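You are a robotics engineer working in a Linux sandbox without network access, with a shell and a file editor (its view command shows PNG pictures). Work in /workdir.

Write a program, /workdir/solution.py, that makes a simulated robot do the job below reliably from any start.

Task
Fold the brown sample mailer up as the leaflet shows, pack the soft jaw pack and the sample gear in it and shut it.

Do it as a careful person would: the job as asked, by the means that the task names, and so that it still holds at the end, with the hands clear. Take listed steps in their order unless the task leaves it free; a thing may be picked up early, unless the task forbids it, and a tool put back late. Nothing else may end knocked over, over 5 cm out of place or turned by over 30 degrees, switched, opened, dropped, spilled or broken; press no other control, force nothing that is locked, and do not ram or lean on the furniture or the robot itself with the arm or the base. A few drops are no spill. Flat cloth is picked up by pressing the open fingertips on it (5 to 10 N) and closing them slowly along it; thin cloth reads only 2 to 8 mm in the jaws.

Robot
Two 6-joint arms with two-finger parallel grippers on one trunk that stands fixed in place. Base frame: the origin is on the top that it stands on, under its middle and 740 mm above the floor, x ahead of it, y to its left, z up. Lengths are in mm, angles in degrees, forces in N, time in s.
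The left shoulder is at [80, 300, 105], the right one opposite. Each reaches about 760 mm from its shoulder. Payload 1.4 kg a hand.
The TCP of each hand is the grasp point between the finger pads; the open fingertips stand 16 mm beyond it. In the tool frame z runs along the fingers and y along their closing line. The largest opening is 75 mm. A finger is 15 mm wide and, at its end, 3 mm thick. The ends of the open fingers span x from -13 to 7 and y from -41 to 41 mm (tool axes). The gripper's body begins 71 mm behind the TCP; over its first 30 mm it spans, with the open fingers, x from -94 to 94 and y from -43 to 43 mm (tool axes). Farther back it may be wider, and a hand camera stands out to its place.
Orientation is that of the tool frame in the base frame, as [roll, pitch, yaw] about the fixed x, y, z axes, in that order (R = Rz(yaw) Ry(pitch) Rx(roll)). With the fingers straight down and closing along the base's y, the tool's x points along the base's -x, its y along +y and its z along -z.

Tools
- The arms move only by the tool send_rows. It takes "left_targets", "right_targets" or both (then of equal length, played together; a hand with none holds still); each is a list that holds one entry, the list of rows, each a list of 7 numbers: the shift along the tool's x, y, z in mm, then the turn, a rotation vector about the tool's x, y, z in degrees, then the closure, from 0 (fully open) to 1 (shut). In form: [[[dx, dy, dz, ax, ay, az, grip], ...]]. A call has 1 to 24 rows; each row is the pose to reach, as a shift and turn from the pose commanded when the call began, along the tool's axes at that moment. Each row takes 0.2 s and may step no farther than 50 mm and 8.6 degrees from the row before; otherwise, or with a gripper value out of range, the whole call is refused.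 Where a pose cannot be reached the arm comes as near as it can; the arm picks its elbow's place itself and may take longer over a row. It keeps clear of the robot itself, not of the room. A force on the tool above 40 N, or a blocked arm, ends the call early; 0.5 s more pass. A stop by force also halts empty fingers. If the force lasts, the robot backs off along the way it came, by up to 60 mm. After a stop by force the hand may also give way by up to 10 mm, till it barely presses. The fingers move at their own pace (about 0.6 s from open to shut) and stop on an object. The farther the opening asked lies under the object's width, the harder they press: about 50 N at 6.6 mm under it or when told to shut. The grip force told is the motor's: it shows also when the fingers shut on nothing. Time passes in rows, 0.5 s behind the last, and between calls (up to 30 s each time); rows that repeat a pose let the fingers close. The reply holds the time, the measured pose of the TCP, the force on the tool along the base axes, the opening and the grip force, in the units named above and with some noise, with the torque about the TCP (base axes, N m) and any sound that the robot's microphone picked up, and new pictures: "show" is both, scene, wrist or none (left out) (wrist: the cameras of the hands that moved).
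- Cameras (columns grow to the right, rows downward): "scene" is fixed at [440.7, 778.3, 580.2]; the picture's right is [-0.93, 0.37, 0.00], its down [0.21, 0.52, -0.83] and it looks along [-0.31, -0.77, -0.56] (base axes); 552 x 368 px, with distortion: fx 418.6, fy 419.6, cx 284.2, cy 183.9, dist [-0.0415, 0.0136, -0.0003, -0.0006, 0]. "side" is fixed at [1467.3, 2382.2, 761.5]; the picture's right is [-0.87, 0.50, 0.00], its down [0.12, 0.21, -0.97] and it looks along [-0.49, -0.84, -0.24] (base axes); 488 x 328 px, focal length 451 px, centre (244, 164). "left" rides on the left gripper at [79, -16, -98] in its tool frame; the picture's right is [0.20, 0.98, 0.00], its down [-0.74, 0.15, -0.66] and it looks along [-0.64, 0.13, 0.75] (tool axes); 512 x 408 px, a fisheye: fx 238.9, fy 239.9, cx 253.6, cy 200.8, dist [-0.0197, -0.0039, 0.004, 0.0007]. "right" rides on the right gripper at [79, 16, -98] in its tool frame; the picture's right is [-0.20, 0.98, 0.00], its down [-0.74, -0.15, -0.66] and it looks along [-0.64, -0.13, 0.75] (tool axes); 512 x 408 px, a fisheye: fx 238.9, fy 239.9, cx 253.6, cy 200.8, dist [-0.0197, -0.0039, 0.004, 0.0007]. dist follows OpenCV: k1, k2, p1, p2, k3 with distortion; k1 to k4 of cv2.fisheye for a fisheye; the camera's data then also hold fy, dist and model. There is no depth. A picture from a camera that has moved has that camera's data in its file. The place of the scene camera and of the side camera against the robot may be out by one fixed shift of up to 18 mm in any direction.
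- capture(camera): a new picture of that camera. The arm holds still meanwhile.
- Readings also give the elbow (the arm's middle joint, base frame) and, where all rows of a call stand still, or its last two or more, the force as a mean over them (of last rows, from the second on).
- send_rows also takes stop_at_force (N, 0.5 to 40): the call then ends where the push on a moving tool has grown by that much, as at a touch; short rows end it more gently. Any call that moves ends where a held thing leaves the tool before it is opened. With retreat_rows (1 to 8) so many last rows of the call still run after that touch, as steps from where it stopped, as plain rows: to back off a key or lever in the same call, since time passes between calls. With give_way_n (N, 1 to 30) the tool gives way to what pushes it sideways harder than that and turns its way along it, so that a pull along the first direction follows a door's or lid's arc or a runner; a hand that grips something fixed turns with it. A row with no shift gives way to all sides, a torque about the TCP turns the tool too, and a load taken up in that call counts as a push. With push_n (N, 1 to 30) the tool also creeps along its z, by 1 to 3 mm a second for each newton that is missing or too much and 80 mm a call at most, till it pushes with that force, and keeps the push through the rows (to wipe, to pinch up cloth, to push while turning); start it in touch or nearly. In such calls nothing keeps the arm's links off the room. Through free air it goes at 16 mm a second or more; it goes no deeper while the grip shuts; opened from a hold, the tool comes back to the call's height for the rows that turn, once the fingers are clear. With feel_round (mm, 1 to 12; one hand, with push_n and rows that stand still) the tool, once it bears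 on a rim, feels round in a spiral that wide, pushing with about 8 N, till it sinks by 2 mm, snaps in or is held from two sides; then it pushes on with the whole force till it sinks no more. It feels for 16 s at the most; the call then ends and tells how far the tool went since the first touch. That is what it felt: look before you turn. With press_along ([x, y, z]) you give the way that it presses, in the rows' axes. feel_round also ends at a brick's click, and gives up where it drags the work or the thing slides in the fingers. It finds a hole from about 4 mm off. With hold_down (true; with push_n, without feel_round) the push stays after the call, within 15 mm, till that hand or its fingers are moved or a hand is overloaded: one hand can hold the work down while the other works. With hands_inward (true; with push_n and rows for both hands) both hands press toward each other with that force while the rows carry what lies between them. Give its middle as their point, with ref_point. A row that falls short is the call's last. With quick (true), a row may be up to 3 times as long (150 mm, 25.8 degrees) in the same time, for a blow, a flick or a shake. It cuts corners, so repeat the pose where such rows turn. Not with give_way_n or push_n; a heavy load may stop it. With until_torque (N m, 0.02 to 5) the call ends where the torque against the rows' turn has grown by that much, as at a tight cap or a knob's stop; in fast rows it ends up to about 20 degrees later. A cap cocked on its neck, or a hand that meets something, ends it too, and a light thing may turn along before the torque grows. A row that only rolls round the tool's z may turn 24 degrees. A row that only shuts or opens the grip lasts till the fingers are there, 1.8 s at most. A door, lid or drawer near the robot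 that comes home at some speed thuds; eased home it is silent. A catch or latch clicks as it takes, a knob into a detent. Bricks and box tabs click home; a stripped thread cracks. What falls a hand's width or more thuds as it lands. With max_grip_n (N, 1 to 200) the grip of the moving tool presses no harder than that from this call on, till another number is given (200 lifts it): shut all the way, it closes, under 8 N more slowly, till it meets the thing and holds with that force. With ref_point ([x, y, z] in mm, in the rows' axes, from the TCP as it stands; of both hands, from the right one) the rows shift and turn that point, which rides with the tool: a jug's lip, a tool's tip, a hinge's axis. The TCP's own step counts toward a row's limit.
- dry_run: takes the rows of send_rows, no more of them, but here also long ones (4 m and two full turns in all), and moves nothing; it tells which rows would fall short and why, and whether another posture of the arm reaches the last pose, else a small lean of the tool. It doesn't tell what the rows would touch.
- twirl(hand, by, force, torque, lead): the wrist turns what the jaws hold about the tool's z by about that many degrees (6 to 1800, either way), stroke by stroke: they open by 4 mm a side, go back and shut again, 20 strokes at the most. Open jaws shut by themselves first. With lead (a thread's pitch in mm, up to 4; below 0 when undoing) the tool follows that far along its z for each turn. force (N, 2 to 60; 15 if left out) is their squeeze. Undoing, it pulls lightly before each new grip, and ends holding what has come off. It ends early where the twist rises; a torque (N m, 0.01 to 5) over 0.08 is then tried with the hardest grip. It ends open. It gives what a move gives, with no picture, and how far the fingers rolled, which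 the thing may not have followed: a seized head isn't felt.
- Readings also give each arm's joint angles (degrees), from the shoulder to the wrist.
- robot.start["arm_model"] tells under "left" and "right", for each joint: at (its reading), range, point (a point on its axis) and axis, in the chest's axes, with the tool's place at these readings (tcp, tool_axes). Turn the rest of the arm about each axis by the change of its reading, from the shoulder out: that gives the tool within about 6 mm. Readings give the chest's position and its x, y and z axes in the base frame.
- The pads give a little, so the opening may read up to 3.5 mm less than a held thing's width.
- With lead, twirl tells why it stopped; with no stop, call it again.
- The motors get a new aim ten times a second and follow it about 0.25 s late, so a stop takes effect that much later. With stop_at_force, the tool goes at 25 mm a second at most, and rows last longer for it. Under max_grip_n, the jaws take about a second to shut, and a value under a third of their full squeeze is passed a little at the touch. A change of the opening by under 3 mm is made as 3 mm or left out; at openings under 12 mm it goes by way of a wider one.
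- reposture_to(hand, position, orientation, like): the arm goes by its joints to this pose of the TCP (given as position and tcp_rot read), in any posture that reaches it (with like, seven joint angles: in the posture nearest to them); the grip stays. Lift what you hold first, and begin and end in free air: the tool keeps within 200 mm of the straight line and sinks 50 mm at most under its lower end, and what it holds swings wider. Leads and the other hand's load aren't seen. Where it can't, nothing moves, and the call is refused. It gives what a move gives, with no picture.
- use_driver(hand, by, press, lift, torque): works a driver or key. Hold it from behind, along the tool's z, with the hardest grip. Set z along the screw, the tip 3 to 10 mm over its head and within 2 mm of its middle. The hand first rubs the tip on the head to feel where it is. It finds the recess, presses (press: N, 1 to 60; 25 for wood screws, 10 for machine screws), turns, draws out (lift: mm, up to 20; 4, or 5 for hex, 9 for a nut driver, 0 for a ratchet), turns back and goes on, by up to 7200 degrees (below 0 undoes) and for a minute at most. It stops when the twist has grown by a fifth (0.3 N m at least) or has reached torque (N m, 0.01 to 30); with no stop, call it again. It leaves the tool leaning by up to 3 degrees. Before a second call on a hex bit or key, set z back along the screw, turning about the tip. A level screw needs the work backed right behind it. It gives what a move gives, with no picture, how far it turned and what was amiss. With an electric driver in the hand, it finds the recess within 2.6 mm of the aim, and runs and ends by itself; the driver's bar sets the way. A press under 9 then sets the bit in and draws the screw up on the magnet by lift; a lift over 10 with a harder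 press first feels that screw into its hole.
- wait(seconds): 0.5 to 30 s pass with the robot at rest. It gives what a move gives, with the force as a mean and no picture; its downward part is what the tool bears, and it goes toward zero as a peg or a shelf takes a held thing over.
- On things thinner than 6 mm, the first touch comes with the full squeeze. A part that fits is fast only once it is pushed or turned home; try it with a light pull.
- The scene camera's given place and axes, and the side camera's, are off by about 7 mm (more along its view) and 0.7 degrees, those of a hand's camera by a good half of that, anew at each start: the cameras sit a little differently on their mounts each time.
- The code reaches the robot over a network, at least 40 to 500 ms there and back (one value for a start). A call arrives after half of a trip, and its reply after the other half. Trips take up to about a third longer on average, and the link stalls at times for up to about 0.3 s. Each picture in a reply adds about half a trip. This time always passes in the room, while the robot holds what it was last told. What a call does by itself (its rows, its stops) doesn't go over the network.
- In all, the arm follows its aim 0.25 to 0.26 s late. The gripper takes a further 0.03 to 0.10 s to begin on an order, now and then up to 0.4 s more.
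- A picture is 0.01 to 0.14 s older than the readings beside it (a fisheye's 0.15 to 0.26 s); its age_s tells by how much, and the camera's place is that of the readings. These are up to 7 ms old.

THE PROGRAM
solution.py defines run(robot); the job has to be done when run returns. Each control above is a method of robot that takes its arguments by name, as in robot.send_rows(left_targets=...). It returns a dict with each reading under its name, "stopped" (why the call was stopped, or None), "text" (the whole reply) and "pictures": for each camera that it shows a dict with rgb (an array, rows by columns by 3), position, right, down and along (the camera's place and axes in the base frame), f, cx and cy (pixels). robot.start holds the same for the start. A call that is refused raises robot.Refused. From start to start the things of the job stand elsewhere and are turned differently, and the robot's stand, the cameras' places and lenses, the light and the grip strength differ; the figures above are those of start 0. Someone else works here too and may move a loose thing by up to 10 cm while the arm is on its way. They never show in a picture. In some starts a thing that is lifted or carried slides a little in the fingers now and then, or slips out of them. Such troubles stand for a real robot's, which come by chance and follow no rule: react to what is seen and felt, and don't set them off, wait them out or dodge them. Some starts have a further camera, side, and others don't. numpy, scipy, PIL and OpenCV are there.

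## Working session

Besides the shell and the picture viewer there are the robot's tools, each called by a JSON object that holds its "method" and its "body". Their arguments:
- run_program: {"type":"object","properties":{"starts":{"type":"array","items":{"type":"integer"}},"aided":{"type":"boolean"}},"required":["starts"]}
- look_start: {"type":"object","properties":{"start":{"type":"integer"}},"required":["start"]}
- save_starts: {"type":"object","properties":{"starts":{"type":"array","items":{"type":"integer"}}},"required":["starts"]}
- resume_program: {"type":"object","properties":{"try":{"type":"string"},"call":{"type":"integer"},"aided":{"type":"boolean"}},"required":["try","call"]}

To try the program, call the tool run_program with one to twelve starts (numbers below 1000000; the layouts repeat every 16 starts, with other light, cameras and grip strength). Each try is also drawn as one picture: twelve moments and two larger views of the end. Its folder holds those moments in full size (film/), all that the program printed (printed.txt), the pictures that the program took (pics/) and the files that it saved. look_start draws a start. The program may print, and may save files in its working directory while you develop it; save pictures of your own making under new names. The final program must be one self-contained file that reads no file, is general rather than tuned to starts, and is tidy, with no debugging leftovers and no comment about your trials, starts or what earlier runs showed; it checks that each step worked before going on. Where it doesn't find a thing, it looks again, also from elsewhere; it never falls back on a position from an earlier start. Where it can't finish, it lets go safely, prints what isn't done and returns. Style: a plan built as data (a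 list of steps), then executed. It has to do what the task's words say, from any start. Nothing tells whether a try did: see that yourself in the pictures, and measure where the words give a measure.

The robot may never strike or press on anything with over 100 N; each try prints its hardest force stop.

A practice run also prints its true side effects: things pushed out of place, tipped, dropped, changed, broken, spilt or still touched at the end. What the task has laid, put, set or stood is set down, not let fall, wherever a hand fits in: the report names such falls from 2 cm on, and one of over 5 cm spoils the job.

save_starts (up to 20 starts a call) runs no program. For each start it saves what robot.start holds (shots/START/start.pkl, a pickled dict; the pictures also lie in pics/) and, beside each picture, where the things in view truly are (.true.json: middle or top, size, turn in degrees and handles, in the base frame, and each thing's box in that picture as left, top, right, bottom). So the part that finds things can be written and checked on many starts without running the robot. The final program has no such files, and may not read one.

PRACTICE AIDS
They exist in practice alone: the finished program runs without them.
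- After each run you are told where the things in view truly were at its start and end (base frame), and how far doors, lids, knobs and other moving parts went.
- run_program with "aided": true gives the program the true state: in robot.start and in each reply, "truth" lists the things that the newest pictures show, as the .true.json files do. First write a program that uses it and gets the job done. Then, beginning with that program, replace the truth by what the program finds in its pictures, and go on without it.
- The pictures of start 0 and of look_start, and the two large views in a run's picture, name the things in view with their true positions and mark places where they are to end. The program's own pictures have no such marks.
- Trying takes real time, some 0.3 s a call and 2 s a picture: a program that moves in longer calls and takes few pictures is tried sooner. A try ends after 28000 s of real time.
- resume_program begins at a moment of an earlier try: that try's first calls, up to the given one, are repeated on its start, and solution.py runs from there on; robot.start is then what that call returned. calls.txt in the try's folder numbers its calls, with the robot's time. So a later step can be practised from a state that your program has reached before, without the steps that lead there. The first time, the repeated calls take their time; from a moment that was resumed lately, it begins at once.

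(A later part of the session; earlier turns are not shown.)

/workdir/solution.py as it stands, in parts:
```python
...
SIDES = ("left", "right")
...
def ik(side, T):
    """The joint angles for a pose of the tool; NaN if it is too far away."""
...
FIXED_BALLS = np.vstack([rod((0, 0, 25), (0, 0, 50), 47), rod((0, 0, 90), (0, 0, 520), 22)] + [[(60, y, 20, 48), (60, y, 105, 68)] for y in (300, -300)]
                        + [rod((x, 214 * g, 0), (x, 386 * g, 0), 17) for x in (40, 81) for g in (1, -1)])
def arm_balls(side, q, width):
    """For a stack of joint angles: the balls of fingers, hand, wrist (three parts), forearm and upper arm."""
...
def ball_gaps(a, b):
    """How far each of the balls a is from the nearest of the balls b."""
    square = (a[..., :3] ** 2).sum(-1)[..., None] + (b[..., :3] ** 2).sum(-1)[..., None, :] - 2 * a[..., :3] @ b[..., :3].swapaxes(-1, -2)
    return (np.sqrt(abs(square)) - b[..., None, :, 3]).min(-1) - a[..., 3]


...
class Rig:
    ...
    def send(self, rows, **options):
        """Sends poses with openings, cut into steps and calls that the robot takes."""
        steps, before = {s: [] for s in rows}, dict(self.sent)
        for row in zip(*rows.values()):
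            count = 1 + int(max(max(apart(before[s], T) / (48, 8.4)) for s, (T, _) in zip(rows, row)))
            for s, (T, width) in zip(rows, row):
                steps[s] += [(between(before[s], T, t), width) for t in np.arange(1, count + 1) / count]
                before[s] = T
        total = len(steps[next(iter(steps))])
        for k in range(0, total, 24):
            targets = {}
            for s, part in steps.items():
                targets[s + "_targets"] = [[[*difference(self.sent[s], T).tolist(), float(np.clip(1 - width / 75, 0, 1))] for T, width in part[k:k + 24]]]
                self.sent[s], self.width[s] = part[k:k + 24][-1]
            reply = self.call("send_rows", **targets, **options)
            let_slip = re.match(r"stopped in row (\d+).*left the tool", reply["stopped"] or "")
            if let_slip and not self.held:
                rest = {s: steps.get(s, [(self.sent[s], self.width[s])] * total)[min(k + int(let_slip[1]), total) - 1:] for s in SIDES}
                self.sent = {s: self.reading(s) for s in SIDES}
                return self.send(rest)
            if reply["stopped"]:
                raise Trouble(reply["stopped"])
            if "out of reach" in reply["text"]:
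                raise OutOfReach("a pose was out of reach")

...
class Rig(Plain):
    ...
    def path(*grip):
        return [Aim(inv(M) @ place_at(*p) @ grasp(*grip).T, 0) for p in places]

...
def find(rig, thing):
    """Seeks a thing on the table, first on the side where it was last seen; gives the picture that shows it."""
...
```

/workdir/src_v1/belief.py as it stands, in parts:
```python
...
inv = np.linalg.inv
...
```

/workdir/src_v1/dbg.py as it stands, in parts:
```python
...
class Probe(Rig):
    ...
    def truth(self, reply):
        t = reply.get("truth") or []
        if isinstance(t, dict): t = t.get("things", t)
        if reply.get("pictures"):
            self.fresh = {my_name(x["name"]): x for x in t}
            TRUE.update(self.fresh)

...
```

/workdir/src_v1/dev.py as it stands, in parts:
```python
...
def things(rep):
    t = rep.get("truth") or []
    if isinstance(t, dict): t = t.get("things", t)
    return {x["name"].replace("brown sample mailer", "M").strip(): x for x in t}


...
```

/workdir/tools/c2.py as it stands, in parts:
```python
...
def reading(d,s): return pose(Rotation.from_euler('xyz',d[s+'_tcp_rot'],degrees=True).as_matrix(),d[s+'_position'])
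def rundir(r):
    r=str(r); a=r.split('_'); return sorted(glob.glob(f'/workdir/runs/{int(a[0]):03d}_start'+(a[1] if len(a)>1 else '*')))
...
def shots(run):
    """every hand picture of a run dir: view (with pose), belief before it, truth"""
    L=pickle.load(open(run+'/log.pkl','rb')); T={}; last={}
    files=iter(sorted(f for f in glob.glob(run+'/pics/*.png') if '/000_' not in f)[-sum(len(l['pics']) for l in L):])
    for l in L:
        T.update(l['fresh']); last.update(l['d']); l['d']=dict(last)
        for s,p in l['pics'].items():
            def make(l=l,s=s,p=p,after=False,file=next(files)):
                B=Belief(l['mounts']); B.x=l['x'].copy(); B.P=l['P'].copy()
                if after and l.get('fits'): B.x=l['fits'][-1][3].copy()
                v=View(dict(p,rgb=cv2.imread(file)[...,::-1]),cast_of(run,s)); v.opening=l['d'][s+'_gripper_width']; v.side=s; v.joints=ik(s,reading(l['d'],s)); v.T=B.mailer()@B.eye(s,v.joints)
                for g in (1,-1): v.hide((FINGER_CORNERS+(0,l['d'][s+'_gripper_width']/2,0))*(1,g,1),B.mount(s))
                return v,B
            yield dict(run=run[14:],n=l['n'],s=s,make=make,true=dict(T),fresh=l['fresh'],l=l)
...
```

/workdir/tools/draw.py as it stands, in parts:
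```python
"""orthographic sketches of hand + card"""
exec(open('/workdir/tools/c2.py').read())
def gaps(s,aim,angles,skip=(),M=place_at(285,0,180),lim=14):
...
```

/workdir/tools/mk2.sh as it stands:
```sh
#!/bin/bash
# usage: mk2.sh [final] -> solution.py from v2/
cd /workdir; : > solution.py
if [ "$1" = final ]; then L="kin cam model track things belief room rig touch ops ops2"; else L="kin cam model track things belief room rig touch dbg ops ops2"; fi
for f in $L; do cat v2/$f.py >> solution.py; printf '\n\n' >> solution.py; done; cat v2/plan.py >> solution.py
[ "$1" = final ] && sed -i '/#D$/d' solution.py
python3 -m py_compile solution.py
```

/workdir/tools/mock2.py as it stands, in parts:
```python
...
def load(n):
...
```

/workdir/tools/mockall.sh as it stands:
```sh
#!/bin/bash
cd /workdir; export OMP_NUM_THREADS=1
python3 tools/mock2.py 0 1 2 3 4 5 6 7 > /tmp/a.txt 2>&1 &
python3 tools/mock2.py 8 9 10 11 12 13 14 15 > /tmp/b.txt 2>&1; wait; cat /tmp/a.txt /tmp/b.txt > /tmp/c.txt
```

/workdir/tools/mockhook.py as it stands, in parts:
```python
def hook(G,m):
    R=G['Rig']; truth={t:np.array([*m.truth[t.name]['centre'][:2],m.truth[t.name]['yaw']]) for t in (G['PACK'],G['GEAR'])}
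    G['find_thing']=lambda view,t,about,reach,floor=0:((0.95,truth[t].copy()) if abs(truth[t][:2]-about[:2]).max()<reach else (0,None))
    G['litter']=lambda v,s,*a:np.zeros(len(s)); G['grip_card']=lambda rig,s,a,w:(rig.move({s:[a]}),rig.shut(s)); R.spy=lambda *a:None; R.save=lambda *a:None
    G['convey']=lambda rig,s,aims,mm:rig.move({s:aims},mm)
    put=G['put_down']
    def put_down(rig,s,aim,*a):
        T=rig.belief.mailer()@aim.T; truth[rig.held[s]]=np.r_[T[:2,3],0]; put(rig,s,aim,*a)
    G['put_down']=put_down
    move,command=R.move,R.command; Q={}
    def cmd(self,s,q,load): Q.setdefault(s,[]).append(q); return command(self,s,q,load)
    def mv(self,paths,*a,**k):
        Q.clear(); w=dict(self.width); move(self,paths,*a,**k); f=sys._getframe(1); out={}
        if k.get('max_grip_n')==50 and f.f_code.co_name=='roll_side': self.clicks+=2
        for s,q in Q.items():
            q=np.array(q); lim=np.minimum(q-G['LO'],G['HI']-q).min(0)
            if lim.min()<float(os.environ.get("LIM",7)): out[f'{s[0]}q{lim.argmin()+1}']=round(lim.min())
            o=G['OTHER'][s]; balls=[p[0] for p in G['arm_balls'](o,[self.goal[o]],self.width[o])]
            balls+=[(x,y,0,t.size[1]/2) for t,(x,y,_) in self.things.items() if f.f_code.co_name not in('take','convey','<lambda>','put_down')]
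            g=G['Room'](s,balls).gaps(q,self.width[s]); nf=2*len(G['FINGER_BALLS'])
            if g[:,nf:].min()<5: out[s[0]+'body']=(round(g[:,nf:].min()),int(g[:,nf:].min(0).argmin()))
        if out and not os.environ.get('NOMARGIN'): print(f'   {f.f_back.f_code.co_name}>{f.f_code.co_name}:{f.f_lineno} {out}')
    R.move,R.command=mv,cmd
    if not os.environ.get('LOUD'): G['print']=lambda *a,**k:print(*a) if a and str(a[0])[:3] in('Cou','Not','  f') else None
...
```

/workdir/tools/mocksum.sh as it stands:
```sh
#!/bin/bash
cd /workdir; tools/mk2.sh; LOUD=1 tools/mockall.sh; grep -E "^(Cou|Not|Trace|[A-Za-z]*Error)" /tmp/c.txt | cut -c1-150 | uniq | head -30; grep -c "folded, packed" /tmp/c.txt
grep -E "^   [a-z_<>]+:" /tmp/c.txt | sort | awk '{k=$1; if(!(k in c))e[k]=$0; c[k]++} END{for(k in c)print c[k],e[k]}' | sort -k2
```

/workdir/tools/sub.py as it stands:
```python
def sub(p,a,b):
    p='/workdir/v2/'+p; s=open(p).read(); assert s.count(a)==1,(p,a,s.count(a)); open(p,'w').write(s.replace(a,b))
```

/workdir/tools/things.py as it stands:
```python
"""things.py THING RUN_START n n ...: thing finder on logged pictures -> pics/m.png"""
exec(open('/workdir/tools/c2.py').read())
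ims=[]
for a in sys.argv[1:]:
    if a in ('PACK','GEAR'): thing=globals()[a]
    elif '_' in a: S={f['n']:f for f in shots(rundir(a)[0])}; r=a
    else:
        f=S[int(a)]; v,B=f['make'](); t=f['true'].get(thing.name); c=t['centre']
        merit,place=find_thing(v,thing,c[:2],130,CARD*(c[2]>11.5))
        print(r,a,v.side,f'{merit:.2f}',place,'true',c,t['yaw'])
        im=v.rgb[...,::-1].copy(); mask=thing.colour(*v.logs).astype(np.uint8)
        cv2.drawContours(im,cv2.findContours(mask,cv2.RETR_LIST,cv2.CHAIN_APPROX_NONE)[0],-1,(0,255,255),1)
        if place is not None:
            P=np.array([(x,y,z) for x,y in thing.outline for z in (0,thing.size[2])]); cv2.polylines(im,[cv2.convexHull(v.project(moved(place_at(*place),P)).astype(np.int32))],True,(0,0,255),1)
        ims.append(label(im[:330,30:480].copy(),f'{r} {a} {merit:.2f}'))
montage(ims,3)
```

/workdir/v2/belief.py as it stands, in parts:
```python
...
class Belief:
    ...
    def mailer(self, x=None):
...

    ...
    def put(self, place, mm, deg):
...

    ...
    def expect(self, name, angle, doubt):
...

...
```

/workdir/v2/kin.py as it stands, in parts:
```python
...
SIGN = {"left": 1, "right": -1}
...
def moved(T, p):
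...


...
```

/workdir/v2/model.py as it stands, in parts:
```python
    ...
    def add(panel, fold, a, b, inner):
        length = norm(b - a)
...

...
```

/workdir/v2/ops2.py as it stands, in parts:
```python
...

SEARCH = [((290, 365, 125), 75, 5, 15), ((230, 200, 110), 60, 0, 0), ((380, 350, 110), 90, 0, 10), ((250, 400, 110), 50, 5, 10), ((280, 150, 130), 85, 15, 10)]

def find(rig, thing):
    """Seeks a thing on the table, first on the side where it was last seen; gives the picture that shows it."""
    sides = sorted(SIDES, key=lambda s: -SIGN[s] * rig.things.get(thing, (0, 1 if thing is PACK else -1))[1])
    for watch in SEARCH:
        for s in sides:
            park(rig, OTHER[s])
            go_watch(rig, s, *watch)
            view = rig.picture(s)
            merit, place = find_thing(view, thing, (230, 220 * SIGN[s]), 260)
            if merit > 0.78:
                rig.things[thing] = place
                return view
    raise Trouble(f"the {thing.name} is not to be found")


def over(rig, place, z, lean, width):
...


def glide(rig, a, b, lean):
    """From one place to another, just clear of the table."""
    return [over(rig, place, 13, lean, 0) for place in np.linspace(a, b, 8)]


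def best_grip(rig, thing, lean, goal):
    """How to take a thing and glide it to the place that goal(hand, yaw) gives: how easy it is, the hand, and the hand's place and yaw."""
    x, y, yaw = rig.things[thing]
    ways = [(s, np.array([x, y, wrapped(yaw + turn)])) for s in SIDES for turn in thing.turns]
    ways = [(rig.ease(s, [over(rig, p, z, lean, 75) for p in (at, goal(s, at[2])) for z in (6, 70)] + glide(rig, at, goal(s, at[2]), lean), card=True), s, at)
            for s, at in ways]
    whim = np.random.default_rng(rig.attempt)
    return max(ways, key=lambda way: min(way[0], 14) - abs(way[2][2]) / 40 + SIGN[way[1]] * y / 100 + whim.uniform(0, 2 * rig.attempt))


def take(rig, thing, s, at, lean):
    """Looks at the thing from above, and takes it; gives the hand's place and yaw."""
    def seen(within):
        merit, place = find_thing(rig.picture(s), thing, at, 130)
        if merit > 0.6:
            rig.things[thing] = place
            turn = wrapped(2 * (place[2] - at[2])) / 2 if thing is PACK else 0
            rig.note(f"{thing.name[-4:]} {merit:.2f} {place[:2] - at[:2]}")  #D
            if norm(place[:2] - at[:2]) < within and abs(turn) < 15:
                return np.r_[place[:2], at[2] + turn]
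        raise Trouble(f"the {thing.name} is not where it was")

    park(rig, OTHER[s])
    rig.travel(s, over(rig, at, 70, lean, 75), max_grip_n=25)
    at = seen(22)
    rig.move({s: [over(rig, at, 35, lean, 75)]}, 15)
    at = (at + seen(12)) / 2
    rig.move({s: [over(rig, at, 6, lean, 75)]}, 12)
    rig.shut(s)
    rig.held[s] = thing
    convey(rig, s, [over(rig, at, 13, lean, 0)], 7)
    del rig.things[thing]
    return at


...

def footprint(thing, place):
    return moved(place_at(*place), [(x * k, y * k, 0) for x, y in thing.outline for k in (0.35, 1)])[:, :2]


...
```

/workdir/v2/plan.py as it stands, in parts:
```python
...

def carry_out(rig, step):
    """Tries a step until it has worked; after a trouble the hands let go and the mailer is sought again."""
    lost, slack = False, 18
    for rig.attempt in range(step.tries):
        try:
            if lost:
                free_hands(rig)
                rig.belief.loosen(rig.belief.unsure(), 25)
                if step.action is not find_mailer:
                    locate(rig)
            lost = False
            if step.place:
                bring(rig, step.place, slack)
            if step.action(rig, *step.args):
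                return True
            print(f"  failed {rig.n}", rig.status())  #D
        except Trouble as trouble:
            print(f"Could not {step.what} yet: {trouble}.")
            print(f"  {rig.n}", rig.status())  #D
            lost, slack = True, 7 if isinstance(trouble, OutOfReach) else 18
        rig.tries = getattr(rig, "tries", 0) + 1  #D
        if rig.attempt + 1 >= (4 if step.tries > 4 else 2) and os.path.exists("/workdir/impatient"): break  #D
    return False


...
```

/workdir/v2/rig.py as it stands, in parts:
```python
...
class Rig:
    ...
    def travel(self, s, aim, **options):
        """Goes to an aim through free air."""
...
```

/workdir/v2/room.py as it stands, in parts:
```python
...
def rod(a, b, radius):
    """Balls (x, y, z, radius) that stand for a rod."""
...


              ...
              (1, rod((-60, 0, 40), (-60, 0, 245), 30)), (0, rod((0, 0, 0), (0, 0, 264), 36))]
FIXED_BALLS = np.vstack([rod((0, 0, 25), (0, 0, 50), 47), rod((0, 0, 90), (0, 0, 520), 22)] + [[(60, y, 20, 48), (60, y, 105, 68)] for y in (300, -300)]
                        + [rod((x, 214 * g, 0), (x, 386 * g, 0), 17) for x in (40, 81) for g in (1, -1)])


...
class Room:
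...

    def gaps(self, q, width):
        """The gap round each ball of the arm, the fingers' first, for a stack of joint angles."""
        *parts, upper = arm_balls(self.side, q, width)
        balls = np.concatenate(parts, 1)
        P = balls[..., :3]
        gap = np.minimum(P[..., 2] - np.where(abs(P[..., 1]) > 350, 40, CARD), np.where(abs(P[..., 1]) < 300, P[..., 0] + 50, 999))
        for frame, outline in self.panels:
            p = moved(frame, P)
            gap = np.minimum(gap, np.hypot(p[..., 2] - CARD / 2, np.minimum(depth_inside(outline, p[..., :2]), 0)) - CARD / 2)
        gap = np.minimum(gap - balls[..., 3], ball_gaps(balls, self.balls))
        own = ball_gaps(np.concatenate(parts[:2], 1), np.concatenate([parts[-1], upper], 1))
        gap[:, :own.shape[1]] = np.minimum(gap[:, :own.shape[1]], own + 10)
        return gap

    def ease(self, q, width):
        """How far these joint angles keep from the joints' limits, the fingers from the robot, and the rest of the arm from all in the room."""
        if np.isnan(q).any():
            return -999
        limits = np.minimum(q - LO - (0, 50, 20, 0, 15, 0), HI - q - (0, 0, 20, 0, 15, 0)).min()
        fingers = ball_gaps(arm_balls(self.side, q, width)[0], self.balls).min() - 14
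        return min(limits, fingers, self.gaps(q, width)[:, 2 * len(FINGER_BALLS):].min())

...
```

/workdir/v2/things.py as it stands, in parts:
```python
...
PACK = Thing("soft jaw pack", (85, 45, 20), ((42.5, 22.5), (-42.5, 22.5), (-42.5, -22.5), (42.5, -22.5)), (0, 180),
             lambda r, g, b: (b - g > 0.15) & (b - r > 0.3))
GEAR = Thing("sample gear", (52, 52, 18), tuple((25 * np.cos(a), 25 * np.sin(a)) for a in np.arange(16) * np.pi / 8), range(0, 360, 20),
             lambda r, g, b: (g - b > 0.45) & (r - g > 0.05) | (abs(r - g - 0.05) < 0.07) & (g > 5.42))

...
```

View /workdir/pics/m.png

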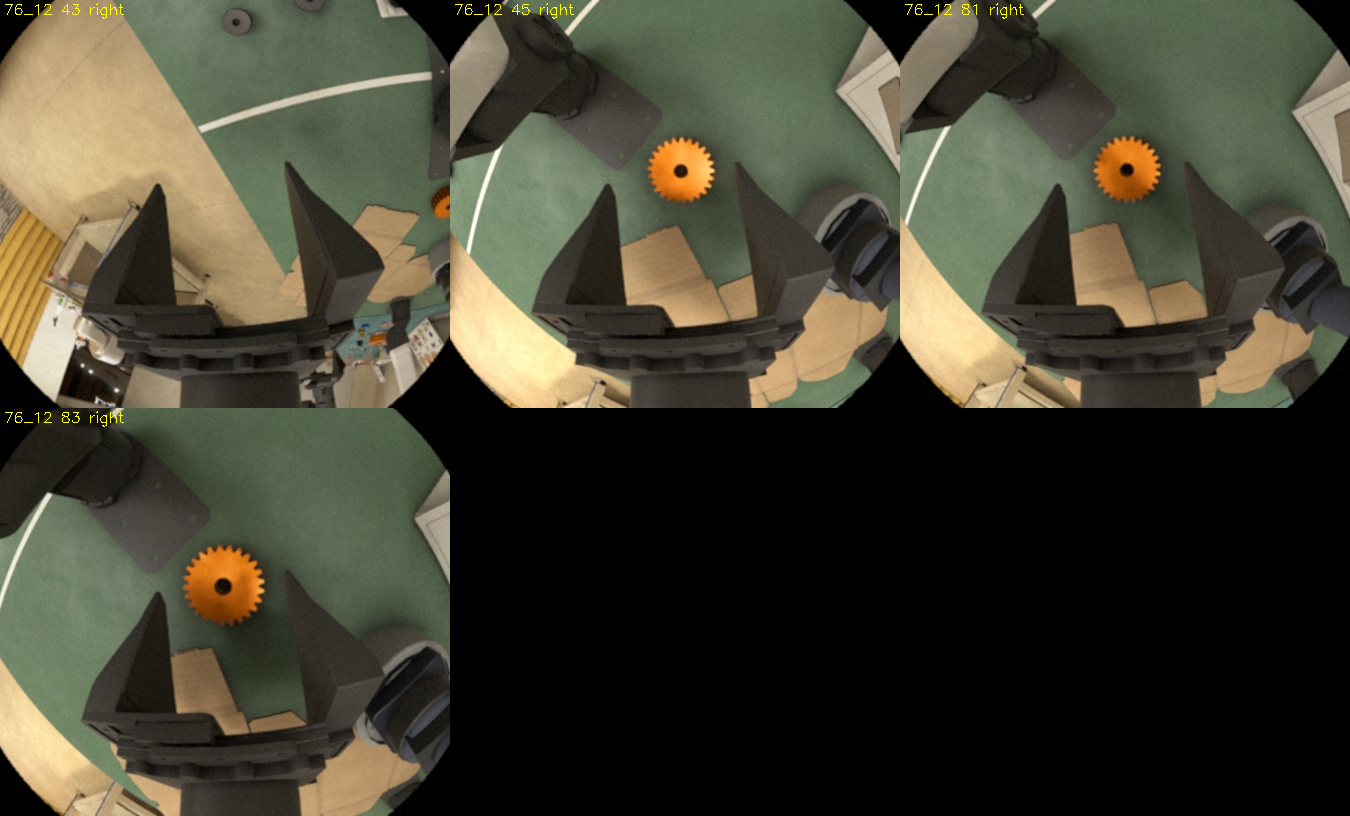

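View /workdir/runs/076_start12/film.png

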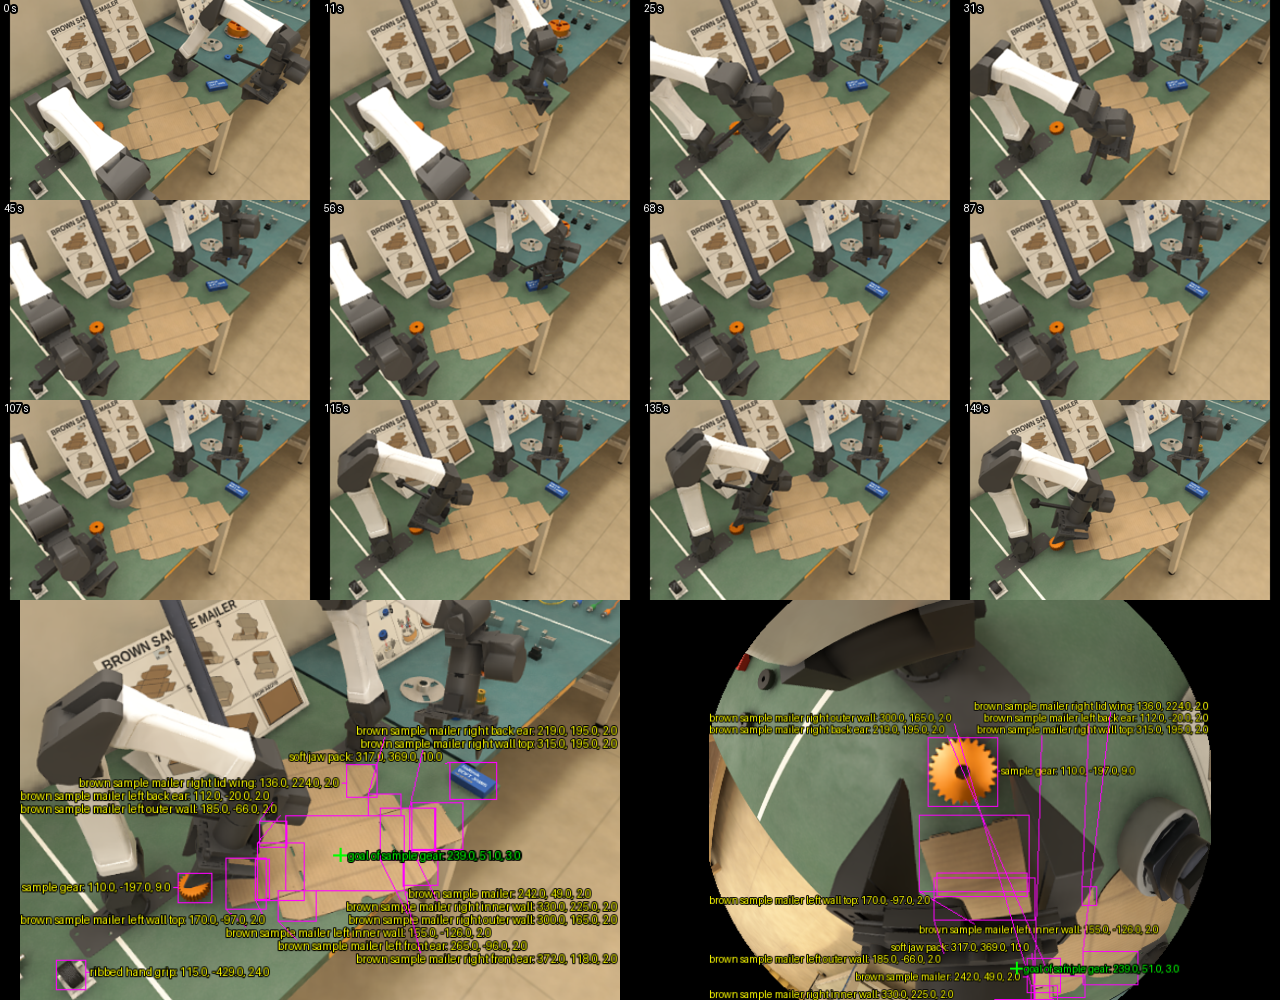

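```bash
cd /workdir; diff runs/076_start12/solution.py solution.py | head -30; cat > /tmp/a.py <<'E'
exec(open('/workdir/tools/c2.py').read())
import glob
names=['fing','hand','w1','w2','w3','fore','upper']
for run in sorted(glob.glob('/workdir/runs/0[67]*')):
    if not os.path.exists(run+'/log.pkl'): continue
    L=pickle.load(open(run+'/log.pkl','rb')); last={}
    for l in L:
        last.update(l['d'])
        for x in l['d']['text'].split('\n'):
            if 'out of reach' in x:
                s=x.split()[0]; 
                if s not in SIDES: print(x); continue
                q=ik(s,reading(last,s)); w=last[s+'_gripper_width']
                parts=[p[0] for p in arm_balls(s,np.array([q]),w)]
                o=[]
                for nm,p in list(zip(names,parts))[:6]:
                    D=norm(p[:,None,:3]-FIXED_BALLS[None,:,:3],axis=2)-p[:,None,3]-FIXED_BALLS[None,:,3]
                    i,j=np.unravel_index(D.argmin(),D.shape)
                    if D.min()<40: o.append(f"{nm}{i}{p[i,:3].round()}->{FIXED_BALLS[j].round()} {D.min():.0f}")
                own=ball_gaps(np.vstack(parts[:2]),np.vstack(parts[-2:])).min()
                print(run[14:],l['n'],s,x[x.find('('):][:80],'q',q.round(),'\n     ',*o,'own',round(own))
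E
python3 /tmp/a.py
```

```text
067_start1 393 right (row 12: joint 6 at its end (1 is at the shoulder); short by 17.0 mm and 2.0 deg q [ -52.  -40.  133.   63.   71. -118.] 
      own 76
070_start2 44 right (row 1: the arm would meet the robot's body; short by 7.0 mm and 0.0 degrees) q [ -0. -13. 134.  62.  87.   1.] 
      hand20[ 126. -311.  161.]->[  60. -300.  105.   68.] 2 own 5
070_start2 49 right (row 1: the arm would meet the robot's body; short by 4.0 mm and 3.0 degrees) q [ -0. -14. 134.  62.  87.  -1.] 
      hand21[ 127. -299.  163.]->[  60. -300.  105.   68.] 3 own 6
070_start6 97 left (row 2: the arm would meet the other arm; short by 9.0 mm and 3.0 degrees) q [  74.   44.   61.   76.   82. -109.] 
      own 95
075_start10 36 right (row 2: the arm would meet the robot's body; short by 3.0 mm and 0.0 degrees) q [ 68. -22. 142.  59.  90. -50.] 
      fing0[ 108. -201.   22.]->[  81. -214.    0.   17.] 19 hand14[ 112. -196.  111.]->[  60. -300.  105.   68.] 34 own 37
075_start10 51 right (row 2: the arm would meet the robot's body; short by 5.0 mm and 0.0 degrees) q [ 69. -23. 142.  60.  91. -55.] 
      fing0[ 109. -204.   23.]->[  81. -214.    0.   17.] 20 hand14[ 113. -198.  112.]->[  60. -300.  105.   68.] 33 own 34
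075_start10 66 right (row 2: the arm would meet the robot's body; short by 5.0 mm and 0.0 degrees) q [ 69. -22. 142.  60.  91. -52.] 
      fing0[ 109. -202.   23.]->[  81. -214.    0.   17.] 19 hand14[ 113. -197.  112.]->[  60. -300.  105.   68.] 34 own 36
075_start10 81 right (row 2: the arm would meet the robot's body; short by 5.0 mm and 0.0 degrees) q [ 69. -22. 142.  60.  91. -52.] 
      fing0[ 108. -202.   24.]->[  81. -214.    0.   17.] 19 hand14[ 111. -196.  113.]->[  60. -300.  105.   68.] 34 own 35
076_start12 46 right (row 2: the arm would meet the robot's body; short by 9.0 mm and 0.0 degrees) q [ 72.   6. 122.  78.  78.  20.] 
      own 38
076_start12 58 right (row 2: the arm would meet the robot's body; short by 9.0 mm and 0.0 degrees) q [ 73.   7. 121.  79.  79.  19.] 
      fing20[ 79. -49.  78.]->[ 0.  0. 50. 47.] 39 own 36
076_start12 70 right (row 2: the arm would meet the robot's body; short by 14.0 mm and 0.0 degrees) q [ 64.   3. 125.  78.  75.  28.] 
      own 48
076_start12 87 right (row 6: the arm would meet the robot's body; short by 15.0 mm and 0.0 degrees) q [ 60.   8. 131.  68.  87.   2.] 
      fing2[  78. -192.   17.]->[  81. -214.    0.   17.] 9 hand20[ 111. -228.  162.]->[  60. -300.  105.   68.] 20 own 10
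```

```bash
cd /workdir; cat > /tmp/a.py <<'E'
exec(open('/workdir/tools/c2.py').read())
for r,ns in (('76_12',(45,46,58,70,80,82,84,85,86,87)),('75_10',(36,51,66,81)),('76_10',range(30,50))):
    L=pickle.load(open(rundir(r)[0]+'/log.pkl','rb')); last={}
    for l in L:
        last.update(l['d'])
        if l['n'] in ns and l['name']=='send_rows':
            s='right'; T=reading(last,s); w=last[s+'_gripper_width']
            if T[0,3]>200: continue
            print(r,l['n'],'REF' if 'out of reach' in l['d']['text'] else '   ','tips',*[moved(T,(1.5,g*(w/2+1.5),16)).round() for g in (1,-1)],'back',*[moved(T,(-92,g*(w/2+11),-51)).round() for g in (1,-1)],'body',*[moved(T,(-94,g*43,-71)).round() for g in (1,-1)],'cam',moved(T,(85,16,-108)).round(),'wrist',moved(T,(-44,0,-166)).round())
E
python3 /tmp/a.py
```

```text
76_12 46 REF tips [  22. -135.   59.] [  80. -187.   58.] back [ 91. -44.  72.] [ 163. -108.   71.] body [102. -39.  89.] [167. -96.  87.] cam [  32. -162.  207.] wrist [137. -67. 196.]
76_12 58 REF tips [  20. -137.   59.] [  81. -186.   58.] back [ 84. -42.  73.] [ 160. -103.   71.] body [ 96. -37.  89.] [163. -90.  87.] cam [  32. -163.  208.] wrist [133. -63. 196.]
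76_12 70 REF tips [  30. -128.   64.] [  72. -194.   64.] back [121. -59.  76.] [ 173. -141.   76.] body [134. -57.  93.] [ 180. -130.   92.] cam [  33. -155.  213.] wrist [161. -93. 200.]
76_12 80     tips [  18. -139.   75.] [  83. -182.   73.] back [ 74. -38.  89.] [154. -92.  87.] body [ 85. -32. 105.] [156. -80. 103.] cam [  32. -165.  223.] wrist [123. -56. 212.]
76_12 82     tips [  17. -140.   38.] [  82. -183.   36.] back [ 72. -40.  52.] [153. -94.  50.] body [ 83. -34.  69.] [155. -82.  67.] cam [  31. -166.  186.] wrist [122. -58. 175.]
76_12 84     tips [  15. -140.    9.] [  80. -184.    8.] back [ 71. -40.  23.] [152. -94.  21.] body [ 82. -34.  40.] [154. -82.  38.] cam [  30. -166.  158.] wrist [121. -58. 146.]
76_12 85     tips [  25. -147.    9.] [  71. -178.    8.] back [ 81. -47.  22.] [142. -88.  20.] body [ 82. -34.  39.] [154. -82.  37.] cam [  30. -166.  157.] wrist [121. -57. 145.]
76_12 86     tips [  27. -143.   16.] [  72. -173.   14.] back [ 82. -43.  31.] [144. -84.  29.] body [ 84. -30.  48.] [155. -78.  46.] cam [  31. -164.  164.] wrist [122. -55. 154.]
76_12 87 REF tips [  80. -190.   15.] [ 126. -220.   13.] back [134. -89.  30.] [ 196. -130.   28.] body [136. -77.  47.] [ 208. -124.   45.] cam [  83. -211.  163.] wrist [ 174. -101.  153.]
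75_10 36 REF tips [ 111. -205.   21.] [ 179. -168.   22.] back [  57. -128.   88.] [142. -82.  89.] body [  60. -124.  108.] [136. -83. 109.] cam [ 169. -268.  145.] wrist [ 121. -148.  203.]
75_10 51 REF tips [ 112. -208.   22.] [ 177. -165.   23.] back [  51. -136.   89.] [132. -82.  90.] body [  55. -131.  109.] [126. -83. 110.] cam [ 176. -265.  147.] wrist [ 117. -149.  205.]
75_10 66 REF tips [ 111. -207.   22.] [ 179. -167.   23.] back [  55. -131.   89.] [138. -82.  90.] body [  58. -127.  109.] [133. -83. 110.] cam [ 172. -267.  147.] wrist [ 120. -148.  204.]
75_10 81 REF tips [ 110. -206.   23.] [ 177. -165.   24.] back [  52. -132.   90.] [135. -81.  91.] body [  56. -127.  110.] [129. -82. 111.] cam [ 172. -266.  148.] wrist [ 118. -148.  205.]
76_10 32     tips [ 120. -158.   70.] [ 170. -219.   72.] back [196. -82. 111.] [ 258. -157.  112.] body [205. -82. 130.] [ 260. -148.  131.] cam [  95. -205.  212.] wrist [ 213. -129.  235.]
76_10 34     tips [ 118. -158.   35.] [ 167. -218.   36.] back [194. -81.  76.] [ 256. -156.   78.] body [202. -81.  95.] [ 257. -147.   96.] cam [  93. -205.  176.] wrist [ 210. -128.  200.]
76_10 36     tips [ 116. -158.    6.] [ 166. -218.    7.] back [192. -82.  47.] [ 254. -157.   48.] body [201. -81.  66.] [ 256. -148.   67.] cam [  92. -206.  147.] wrist [ 209. -129.  171.]
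76_10 37     tips [ 123. -167.    5.] [ 158. -209.    6.] back [199. -91.  46.] [ 246. -148.   47.] body [200. -82.  65.] [ 255. -148.   66.] cam [  91. -206.  147.] wrist [ 208. -129.  170.]
76_10 38     tips [ 126. -164.   14.] [ 161. -206.   15.] back [201. -88.  57.] [ 249. -144.   58.] body [202. -79.  76.] [ 257. -145.   77.] cam [  92. -204.  154.] wrist [ 209. -127.  180.]
```

```bash
cd /workdir; python3 - <<'E'
exec(open('tools/sub.py').read())
sub('room.py', '''FIXED_BALLS = np.vstack([rod((0, 0, 25), (0, 0, 50), 47), rod((0, 0, 90), (0, 0, 520), 22)] + [[(60, y, 20, 48), (60, y, 105, 68)] for y in (300, -300)]
                        + [rod((x, 214 * g, 0), (x, 386 * g, 0), 17) for x in (40, 81) for g in (1, -1)])
''', '''FIXED_BALLS = np.vstack([rod((0, 0, 25), (0, 0, 50), 47), rod((0, 0, 90), (0, 0, 520), 22), (60, 300, 105, 68), (60, -300, 105, 68)])
ARM_FOOT = np.array([(24, 201, 0), (96, 399, 50)])
''')
sub('room.py', '''    def gaps(self, q, width):
''', '''    def solid_gaps(self, balls):
        P = np.where((0, 1, 0), abs(balls[..., :3]), balls[..., :3])
        return np.minimum(ball_gaps(balls, self.balls), norm(P - np.clip(P, *ARM_FOOT), axis=-1) - balls[..., 3])

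    def gaps(self, q, width):
''')
sub('room.py', 'gap = np.minimum(gap - balls[..., 3], ball_gaps(balls, self.balls))', 'gap = np.minimum(gap - balls[..., 3], self.solid_gaps(balls))')
sub('room.py', 'fingers = ball_gaps(arm_balls(self.side, q, width)[0], self.balls).min() - 14', 'fingers = self.solid_gaps(arm_balls(self.side, q, width)[0]).min() - 15')
sub('things.py', 'range(0, 360, 20),\n', 'range(0, 360, 10),\n')
sub('ops2.py', '''    """From one place to another, just clear of the table."""
    return [over(rig, place, 13, lean, 0) for place in np.linspace(a, b, 8)]
''', '''    """From one place to another, just clear of the table; what lies between the robot's feet first comes out ahead."""
    ahead = np.r_[max(a[0], 160), a[1:]]
    return [over(rig, place, 13, lean, 0) for place in [*np.linspace(a, ahead, 3)[1:], *np.linspace(ahead, b, 7)[1:]]]
''')
sub('ops2.py', 'over(rig, p, z, lean, 75) for p in', 'over(rig, p, z, lean, JAWS) for p in')
sub('ops2.py', 'rig.travel(s, over(rig, at, 70, lean, 75), max_grip_n=25)', 'rig.travel(s, over(rig, at, 70, lean, JAWS), max_grip_n=25)')
sub('ops2.py', '[over(rig, at, 35, lean, 75)]', '[over(rig, at, 35, lean, JAWS)]')
sub('ops2.py', '[over(rig, at, 6, lean, 75)]', '[over(rig, at, 6, lean, JAWS)]')
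sub('ops2.py', 'SEARCH = [', 'JAWS = 66\nSEARCH = [')
E
tools/mk2.sh
cat > /tmp/g.py <<'E'
import sys,os,time,numpy as np
sys.path.insert(0,'/workdir/tools'); os.chdir('/tmp')
import mock2
for n in map(int,sys.argv[1:]):
    G,m=mock2.load(n); os.environ['NOMARGIN']='1'; exec(open('/workdir/tools/mockhook.py').read())
    rig=G['Rig'](m); G['find_mailer'](rig)
    for t in (G['PACK'],G['GEAR']):
        tr=m.truth[t.name]; rig.things[t]=np.array([*tr['centre'][:2],tr['yaw']]); g=np.sign(tr['centre'][1])
        goal=lambda s,yaw: np.r_[300,330*g,0 if t is G['PACK'] else np.clip(yaw,-70,70)]
        t0=time.time()
        print(n,t.name[-4:],rig.things[t].round(),*[f"{lean}:{e:.0f}{s[0]}{at[2]:.0f}" for lean in (0,-15,15,-28,28) for e,s,at in [G['best_grip'](rig,t,lean,goal)]],f"{time.time()-t0:.1f}s")
E
python3 /tmp/g.py 0 1 9 10 12 13
```

```text
0 pack [246. 379. -64.] 0:18l-64 -15:8l-64 15:18l-64 -28:-7l-64 28:8l-64 0.1s
0 gear [ 109. -145.   -9.] 0:14r111 -15:12r41 15:3r121 -28:4r51 28:-3r-19 1.2s
1 pack [177. 381.  63.] 0:-14l63 -15:8l63 15:-32l63 -28:-7l63 28:-37l63 0.1s
1 gear [ 137. -140.   31.] 0:17r1 -15:14r121 15:9r-39 -28:7r111 28:7r-29 1.3s
9 pack [331. 374. -71.] 0:21l-71 -15:8l-71 15:21l-71 -28:-7l-71 28:8l-71 0.1s
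9 gear [ 151. -178.   19.] 0:12r-11 -15:11r39 15:7r-21 -28:7r99 28:2r149 1.2s
10 pack [ 298.  379. -147.] 0:21l33 -15:8l33 15:21l33 -28:-7l33 28:8l33 0.1s
10 gear [ 145. -188.  -24.] 0:10r-14 -15:11r36 15:-0r-24 -28:5r46 28:-2r146 1.2s
12 pack [238. 337.  59.] 0:19l59 -15:8l59 15:11l59 -28:-7l59 28:5l59 0.1s
12 gear [  55. -159. -108.] 0:-9r42 -15:6r62 15:-15r132 -28:6r62 28:-21r132 1.2s
13 pack [365. 340. 103.] 0:21l-77 -15:8l-77 15:21l-77 -28:-7l-77 28:8l-77 0.1s
13 gear [  93. -167.  107.] 0:-5r117 -15:11r67 15:-15r117 -28:5r47 28:-19r-43 1.2s
```

```bash
cd /workdir; python3 - <<'E'
exec(open('tools/sub.py').read())
sub('room.py', '''rod((0, 0, 90), (0, 0, 520), 22), (60, 300, 105, 68), (60, -300, 105, 68)])''', '''rod((0, 0, 90), (0, 0, 520), 22)] + [[(60, y, 20, 48), (60, y, 105, 68)] for y in (300, -300)])''')
E
tools/mk2.sh
cat > tools/mockmove.py <<'E'
"""mock of clear_away and pack with things displaced by up to 10 cm. usage: seed_from seed_to"""
import sys,os,time,numpy as np
sys.path.insert(0,'/workdir/tools'); os.chdir('/tmp')
import mock2
os.environ['NOMARGIN']='1'
for seed in range(int(sys.argv[1]),int(sys.argv[2])):
    n=seed%16; rng=np.random.default_rng(seed)
    G,m=mock2.load(n); exec(open('/workdir/tools/mockhook.py').read())
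    truth=[c.cell_contents for c in G['find_thing'].__closure__][0]
    rig=G['Rig'](m); G['find_mailer'](rig); out=[]
    G['print']=lambda *a,**k: out.append(str(a[0])[-60:]) if a and str(a[0])[:3] in('Cou','Not') else None
    def shove(t,flat):
        for _ in range(200):
            a=rng.uniform(0,6.28); p=truth[t]+np.r_[rng.uniform(40,100)*np.array([np.cos(a),np.sin(a)]),rng.uniform(-30,30)]
            F=G['footprint'](t,p); M=G['moved'](np.linalg.inv(rig.belief.mailer()),np.c_[F,0*F[:,0]])[:,:2]
            if F[:,0].max()>385 or (F[:,0].min()<108 and abs(F[:,1]).max()>190) or np.hypot(*F.T).min()<70 or F[:,0].min()<20 or F[:,1].min()<-420: continue
            if max(G['depth_inside'](v[3],M).max() for k,v in G['PANELS'].items() if flat or k=='base')>(-5 if flat else -25): continue
            truth[t]=p; return
    t0=time.time(); res=[]
    for t in (G['PACK'],G['GEAR']): shove(t,True)
    first={t.name[-4:]:truth[t].round() for t in truth}
    for k in (1,2): res.append(G['carry_out'](rig,G['PLAN'][k]))
    if all(res):
        rig.belief.put(np.add(G['FACING'],rng.uniform(-1,1,3)*(12,12,4)),1,1)
        for name in G['FOLDS']: rig.belief.expect(name,{'lid':-20,'tuck':5}.get(name,0 if 'wing' in name else 90),1)
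        for t in truth: shove(t,False)
        second={t.name[-4:]:truth[t].round() for t in truth}
        for k in (13,14): res.append(G['carry_out'](rig,G['PLAN'][k]))
    else: second=''
    if out or not all(res): print(seed,n,res,first,second,out,f"{time.time()-t0:.0f}s",flush=True)
print('done')
E
mv impatient /tmp/; (python3 tools/mockmove.py 0 48 > /tmp/m1.txt 2>&1 & python3 tools/mockmove.py 48 96 > /tmp/m2.txt 2>&1; wait); mv /tmp/impatient .; cat /tmp/m1.txt /tmp/m2.txt | cut -c1-420
```

```text
8 8 [True, True, False, True] {'pack': array([161., 467.,  57.]), 'gear': array([ 358., -326., -173.])} {'pack': array([182., 514.,  76.]), 'gear': array([ 309., -300., -167.])} ['the soft jaw pack yet: the soft jaw pack is not to be found.', 'the soft jaw pack yet: the soft jaw pack is not to be found.', 'the soft jaw pack yet: the soft jaw pack is not to be found.', 'the soft jaw pack yet: the soft jaw pack is not 
9 9 [True, True, False, True] {'pack': array([267., 401., -97.]), 'gear': array([ 241., -175.,   48.])} {'pack': array([ 242.,  481., -110.]), 'gear': array([ 360., -384.,   12.])} ['the soft jaw pack yet: the soft jaw pack is not to be found.', 'the soft jaw pack yet: the soft jaw pack is not to be found.', 'the soft jaw pack yet: the soft jaw pack is not to be found.', 'the soft jaw pack yet: the soft jaw pack is n
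16 0 [True, True, False, True] {'pack': array([201., 442., -93.]), 'gear': array([ 173., -210.,  -36.])} {'pack': array([247., 510., -65.]), 'gear': array([ 245., -285.,   27.])} ['the soft jaw pack yet: the soft jaw pack is not to be found.', 'the soft jaw pack yet: the soft jaw pack is not to be found.', 'the soft jaw pack yet: the soft jaw pack is not to be found.', 'the soft jaw pack yet: the soft jaw pack is not
   route pack>take:1577 right 0.6s n=47 gap 45/16/39
20 4 [True, True, False, True] {'pack': array([215., 438.,   4.]), 'gear': array([ 219., -309.,   -6.])} {'pack': array([201., 481., -23.]), 'gear': array([ 250., -392.,  -35.])} ['the soft jaw pack yet: the soft jaw pack is not to be found.', 'the soft jaw pack yet: the soft jaw pack is not to be found.', 'the soft jaw pack yet: the soft jaw pack is not to be found.', 'the soft jaw pack yet: the soft jaw pack is not
33 1 [True, True, False, True] {'pack': array([175., 456.,  55.]), 'gear': array([ 140., -213.,   13.])} {'pack': array([221., 496.,  25.]), 'gear': array([ 225., -331.,   -6.])} ['the soft jaw pack yet: the soft jaw pack is not to be found.', 'the soft jaw pack yet: the soft jaw pack is not to be found.', 'the soft jaw pack yet: the soft jaw pack is not to be found.', 'the soft jaw pack yet: the soft jaw pack is not
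   route pack>take:1577 left 0.5s n=53 gap 48/28/28
done
   route pack>take:1577 left 0.5s n=32 gap 48/20/29
   route pack>take:1577 right 0.6s n=36 gap 45/17/46
   route pack>take:1577 right 0.7s n=35 gap 45/19/38
88 8 [True, True, False, True] {'pack': array([229., 458.,  79.]), 'gear': array([ 306., -310., -189.])} {'pack': array([287., 481.,  90.]), 'gear': array([ 250., -354.,   21.])} ['the soft jaw pack yet: the soft jaw pack is not to be found.', 'the soft jaw pack yet: the soft jaw pack is not to be found.', 'the soft jaw pack yet: the soft jaw pack is not to be found.', 'the soft jaw pack yet: the soft jaw pack is not
95 15 [True, True, False, True] {'pack': array([191., 424.,  46.]), 'gear': array([ 291., -177.,  -45.])} {'pack': array([170., 507.,  37.]), 'gear': array([ 322., -386.,  -14.])} ['the soft jaw pack yet: the soft jaw pack is not to be found.', 'the soft jaw pack yet: the soft jaw pack is not to be found.', 'the soft jaw pack yet: the soft jaw pack is not to be found.', 'the soft jaw pack yet: the soft jaw pack is no
done
```

```bash
cd /workdir; python3 - <<'E'
exec(open('tools/sub.py').read())
sub('ops2.py', '''    sides = sorted(SIDES, key=lambda s: -SIGN[s] * rig.things.get(thing, (0, 1 if thing is PACK else -1))[1])
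    for watch in SEARCH:
        for s in sides:
''', '''    y = rig.things.get(thing, (0, 1 if thing is PACK else -1))[1]
    for watch in SEARCH:
        for s in sorted(SIDES, key=lambda s: -SIGN[s] * y):
''')
sub('ops2.py', '(230, 220 * SIGN[s]), 260)', '(230, SIGN[s] * max(220, SIGN[s] * y - 120)), 260)')
E
mv impatient /tmp/; tools/mocksum.sh; mv /tmp/impatient .
```

```text
16
16    bring>carry:1209 {'lq6': 7}
16    bring>carry:1213 {'lq6': 6}
15    carry_out>roll_side:1476 {'rbody': (1, 3)}
15    carry_out>roll_side:1477 {'rbody': (-1, 3)}
18    go_watch>travel:834 {'lq4': 4}
```

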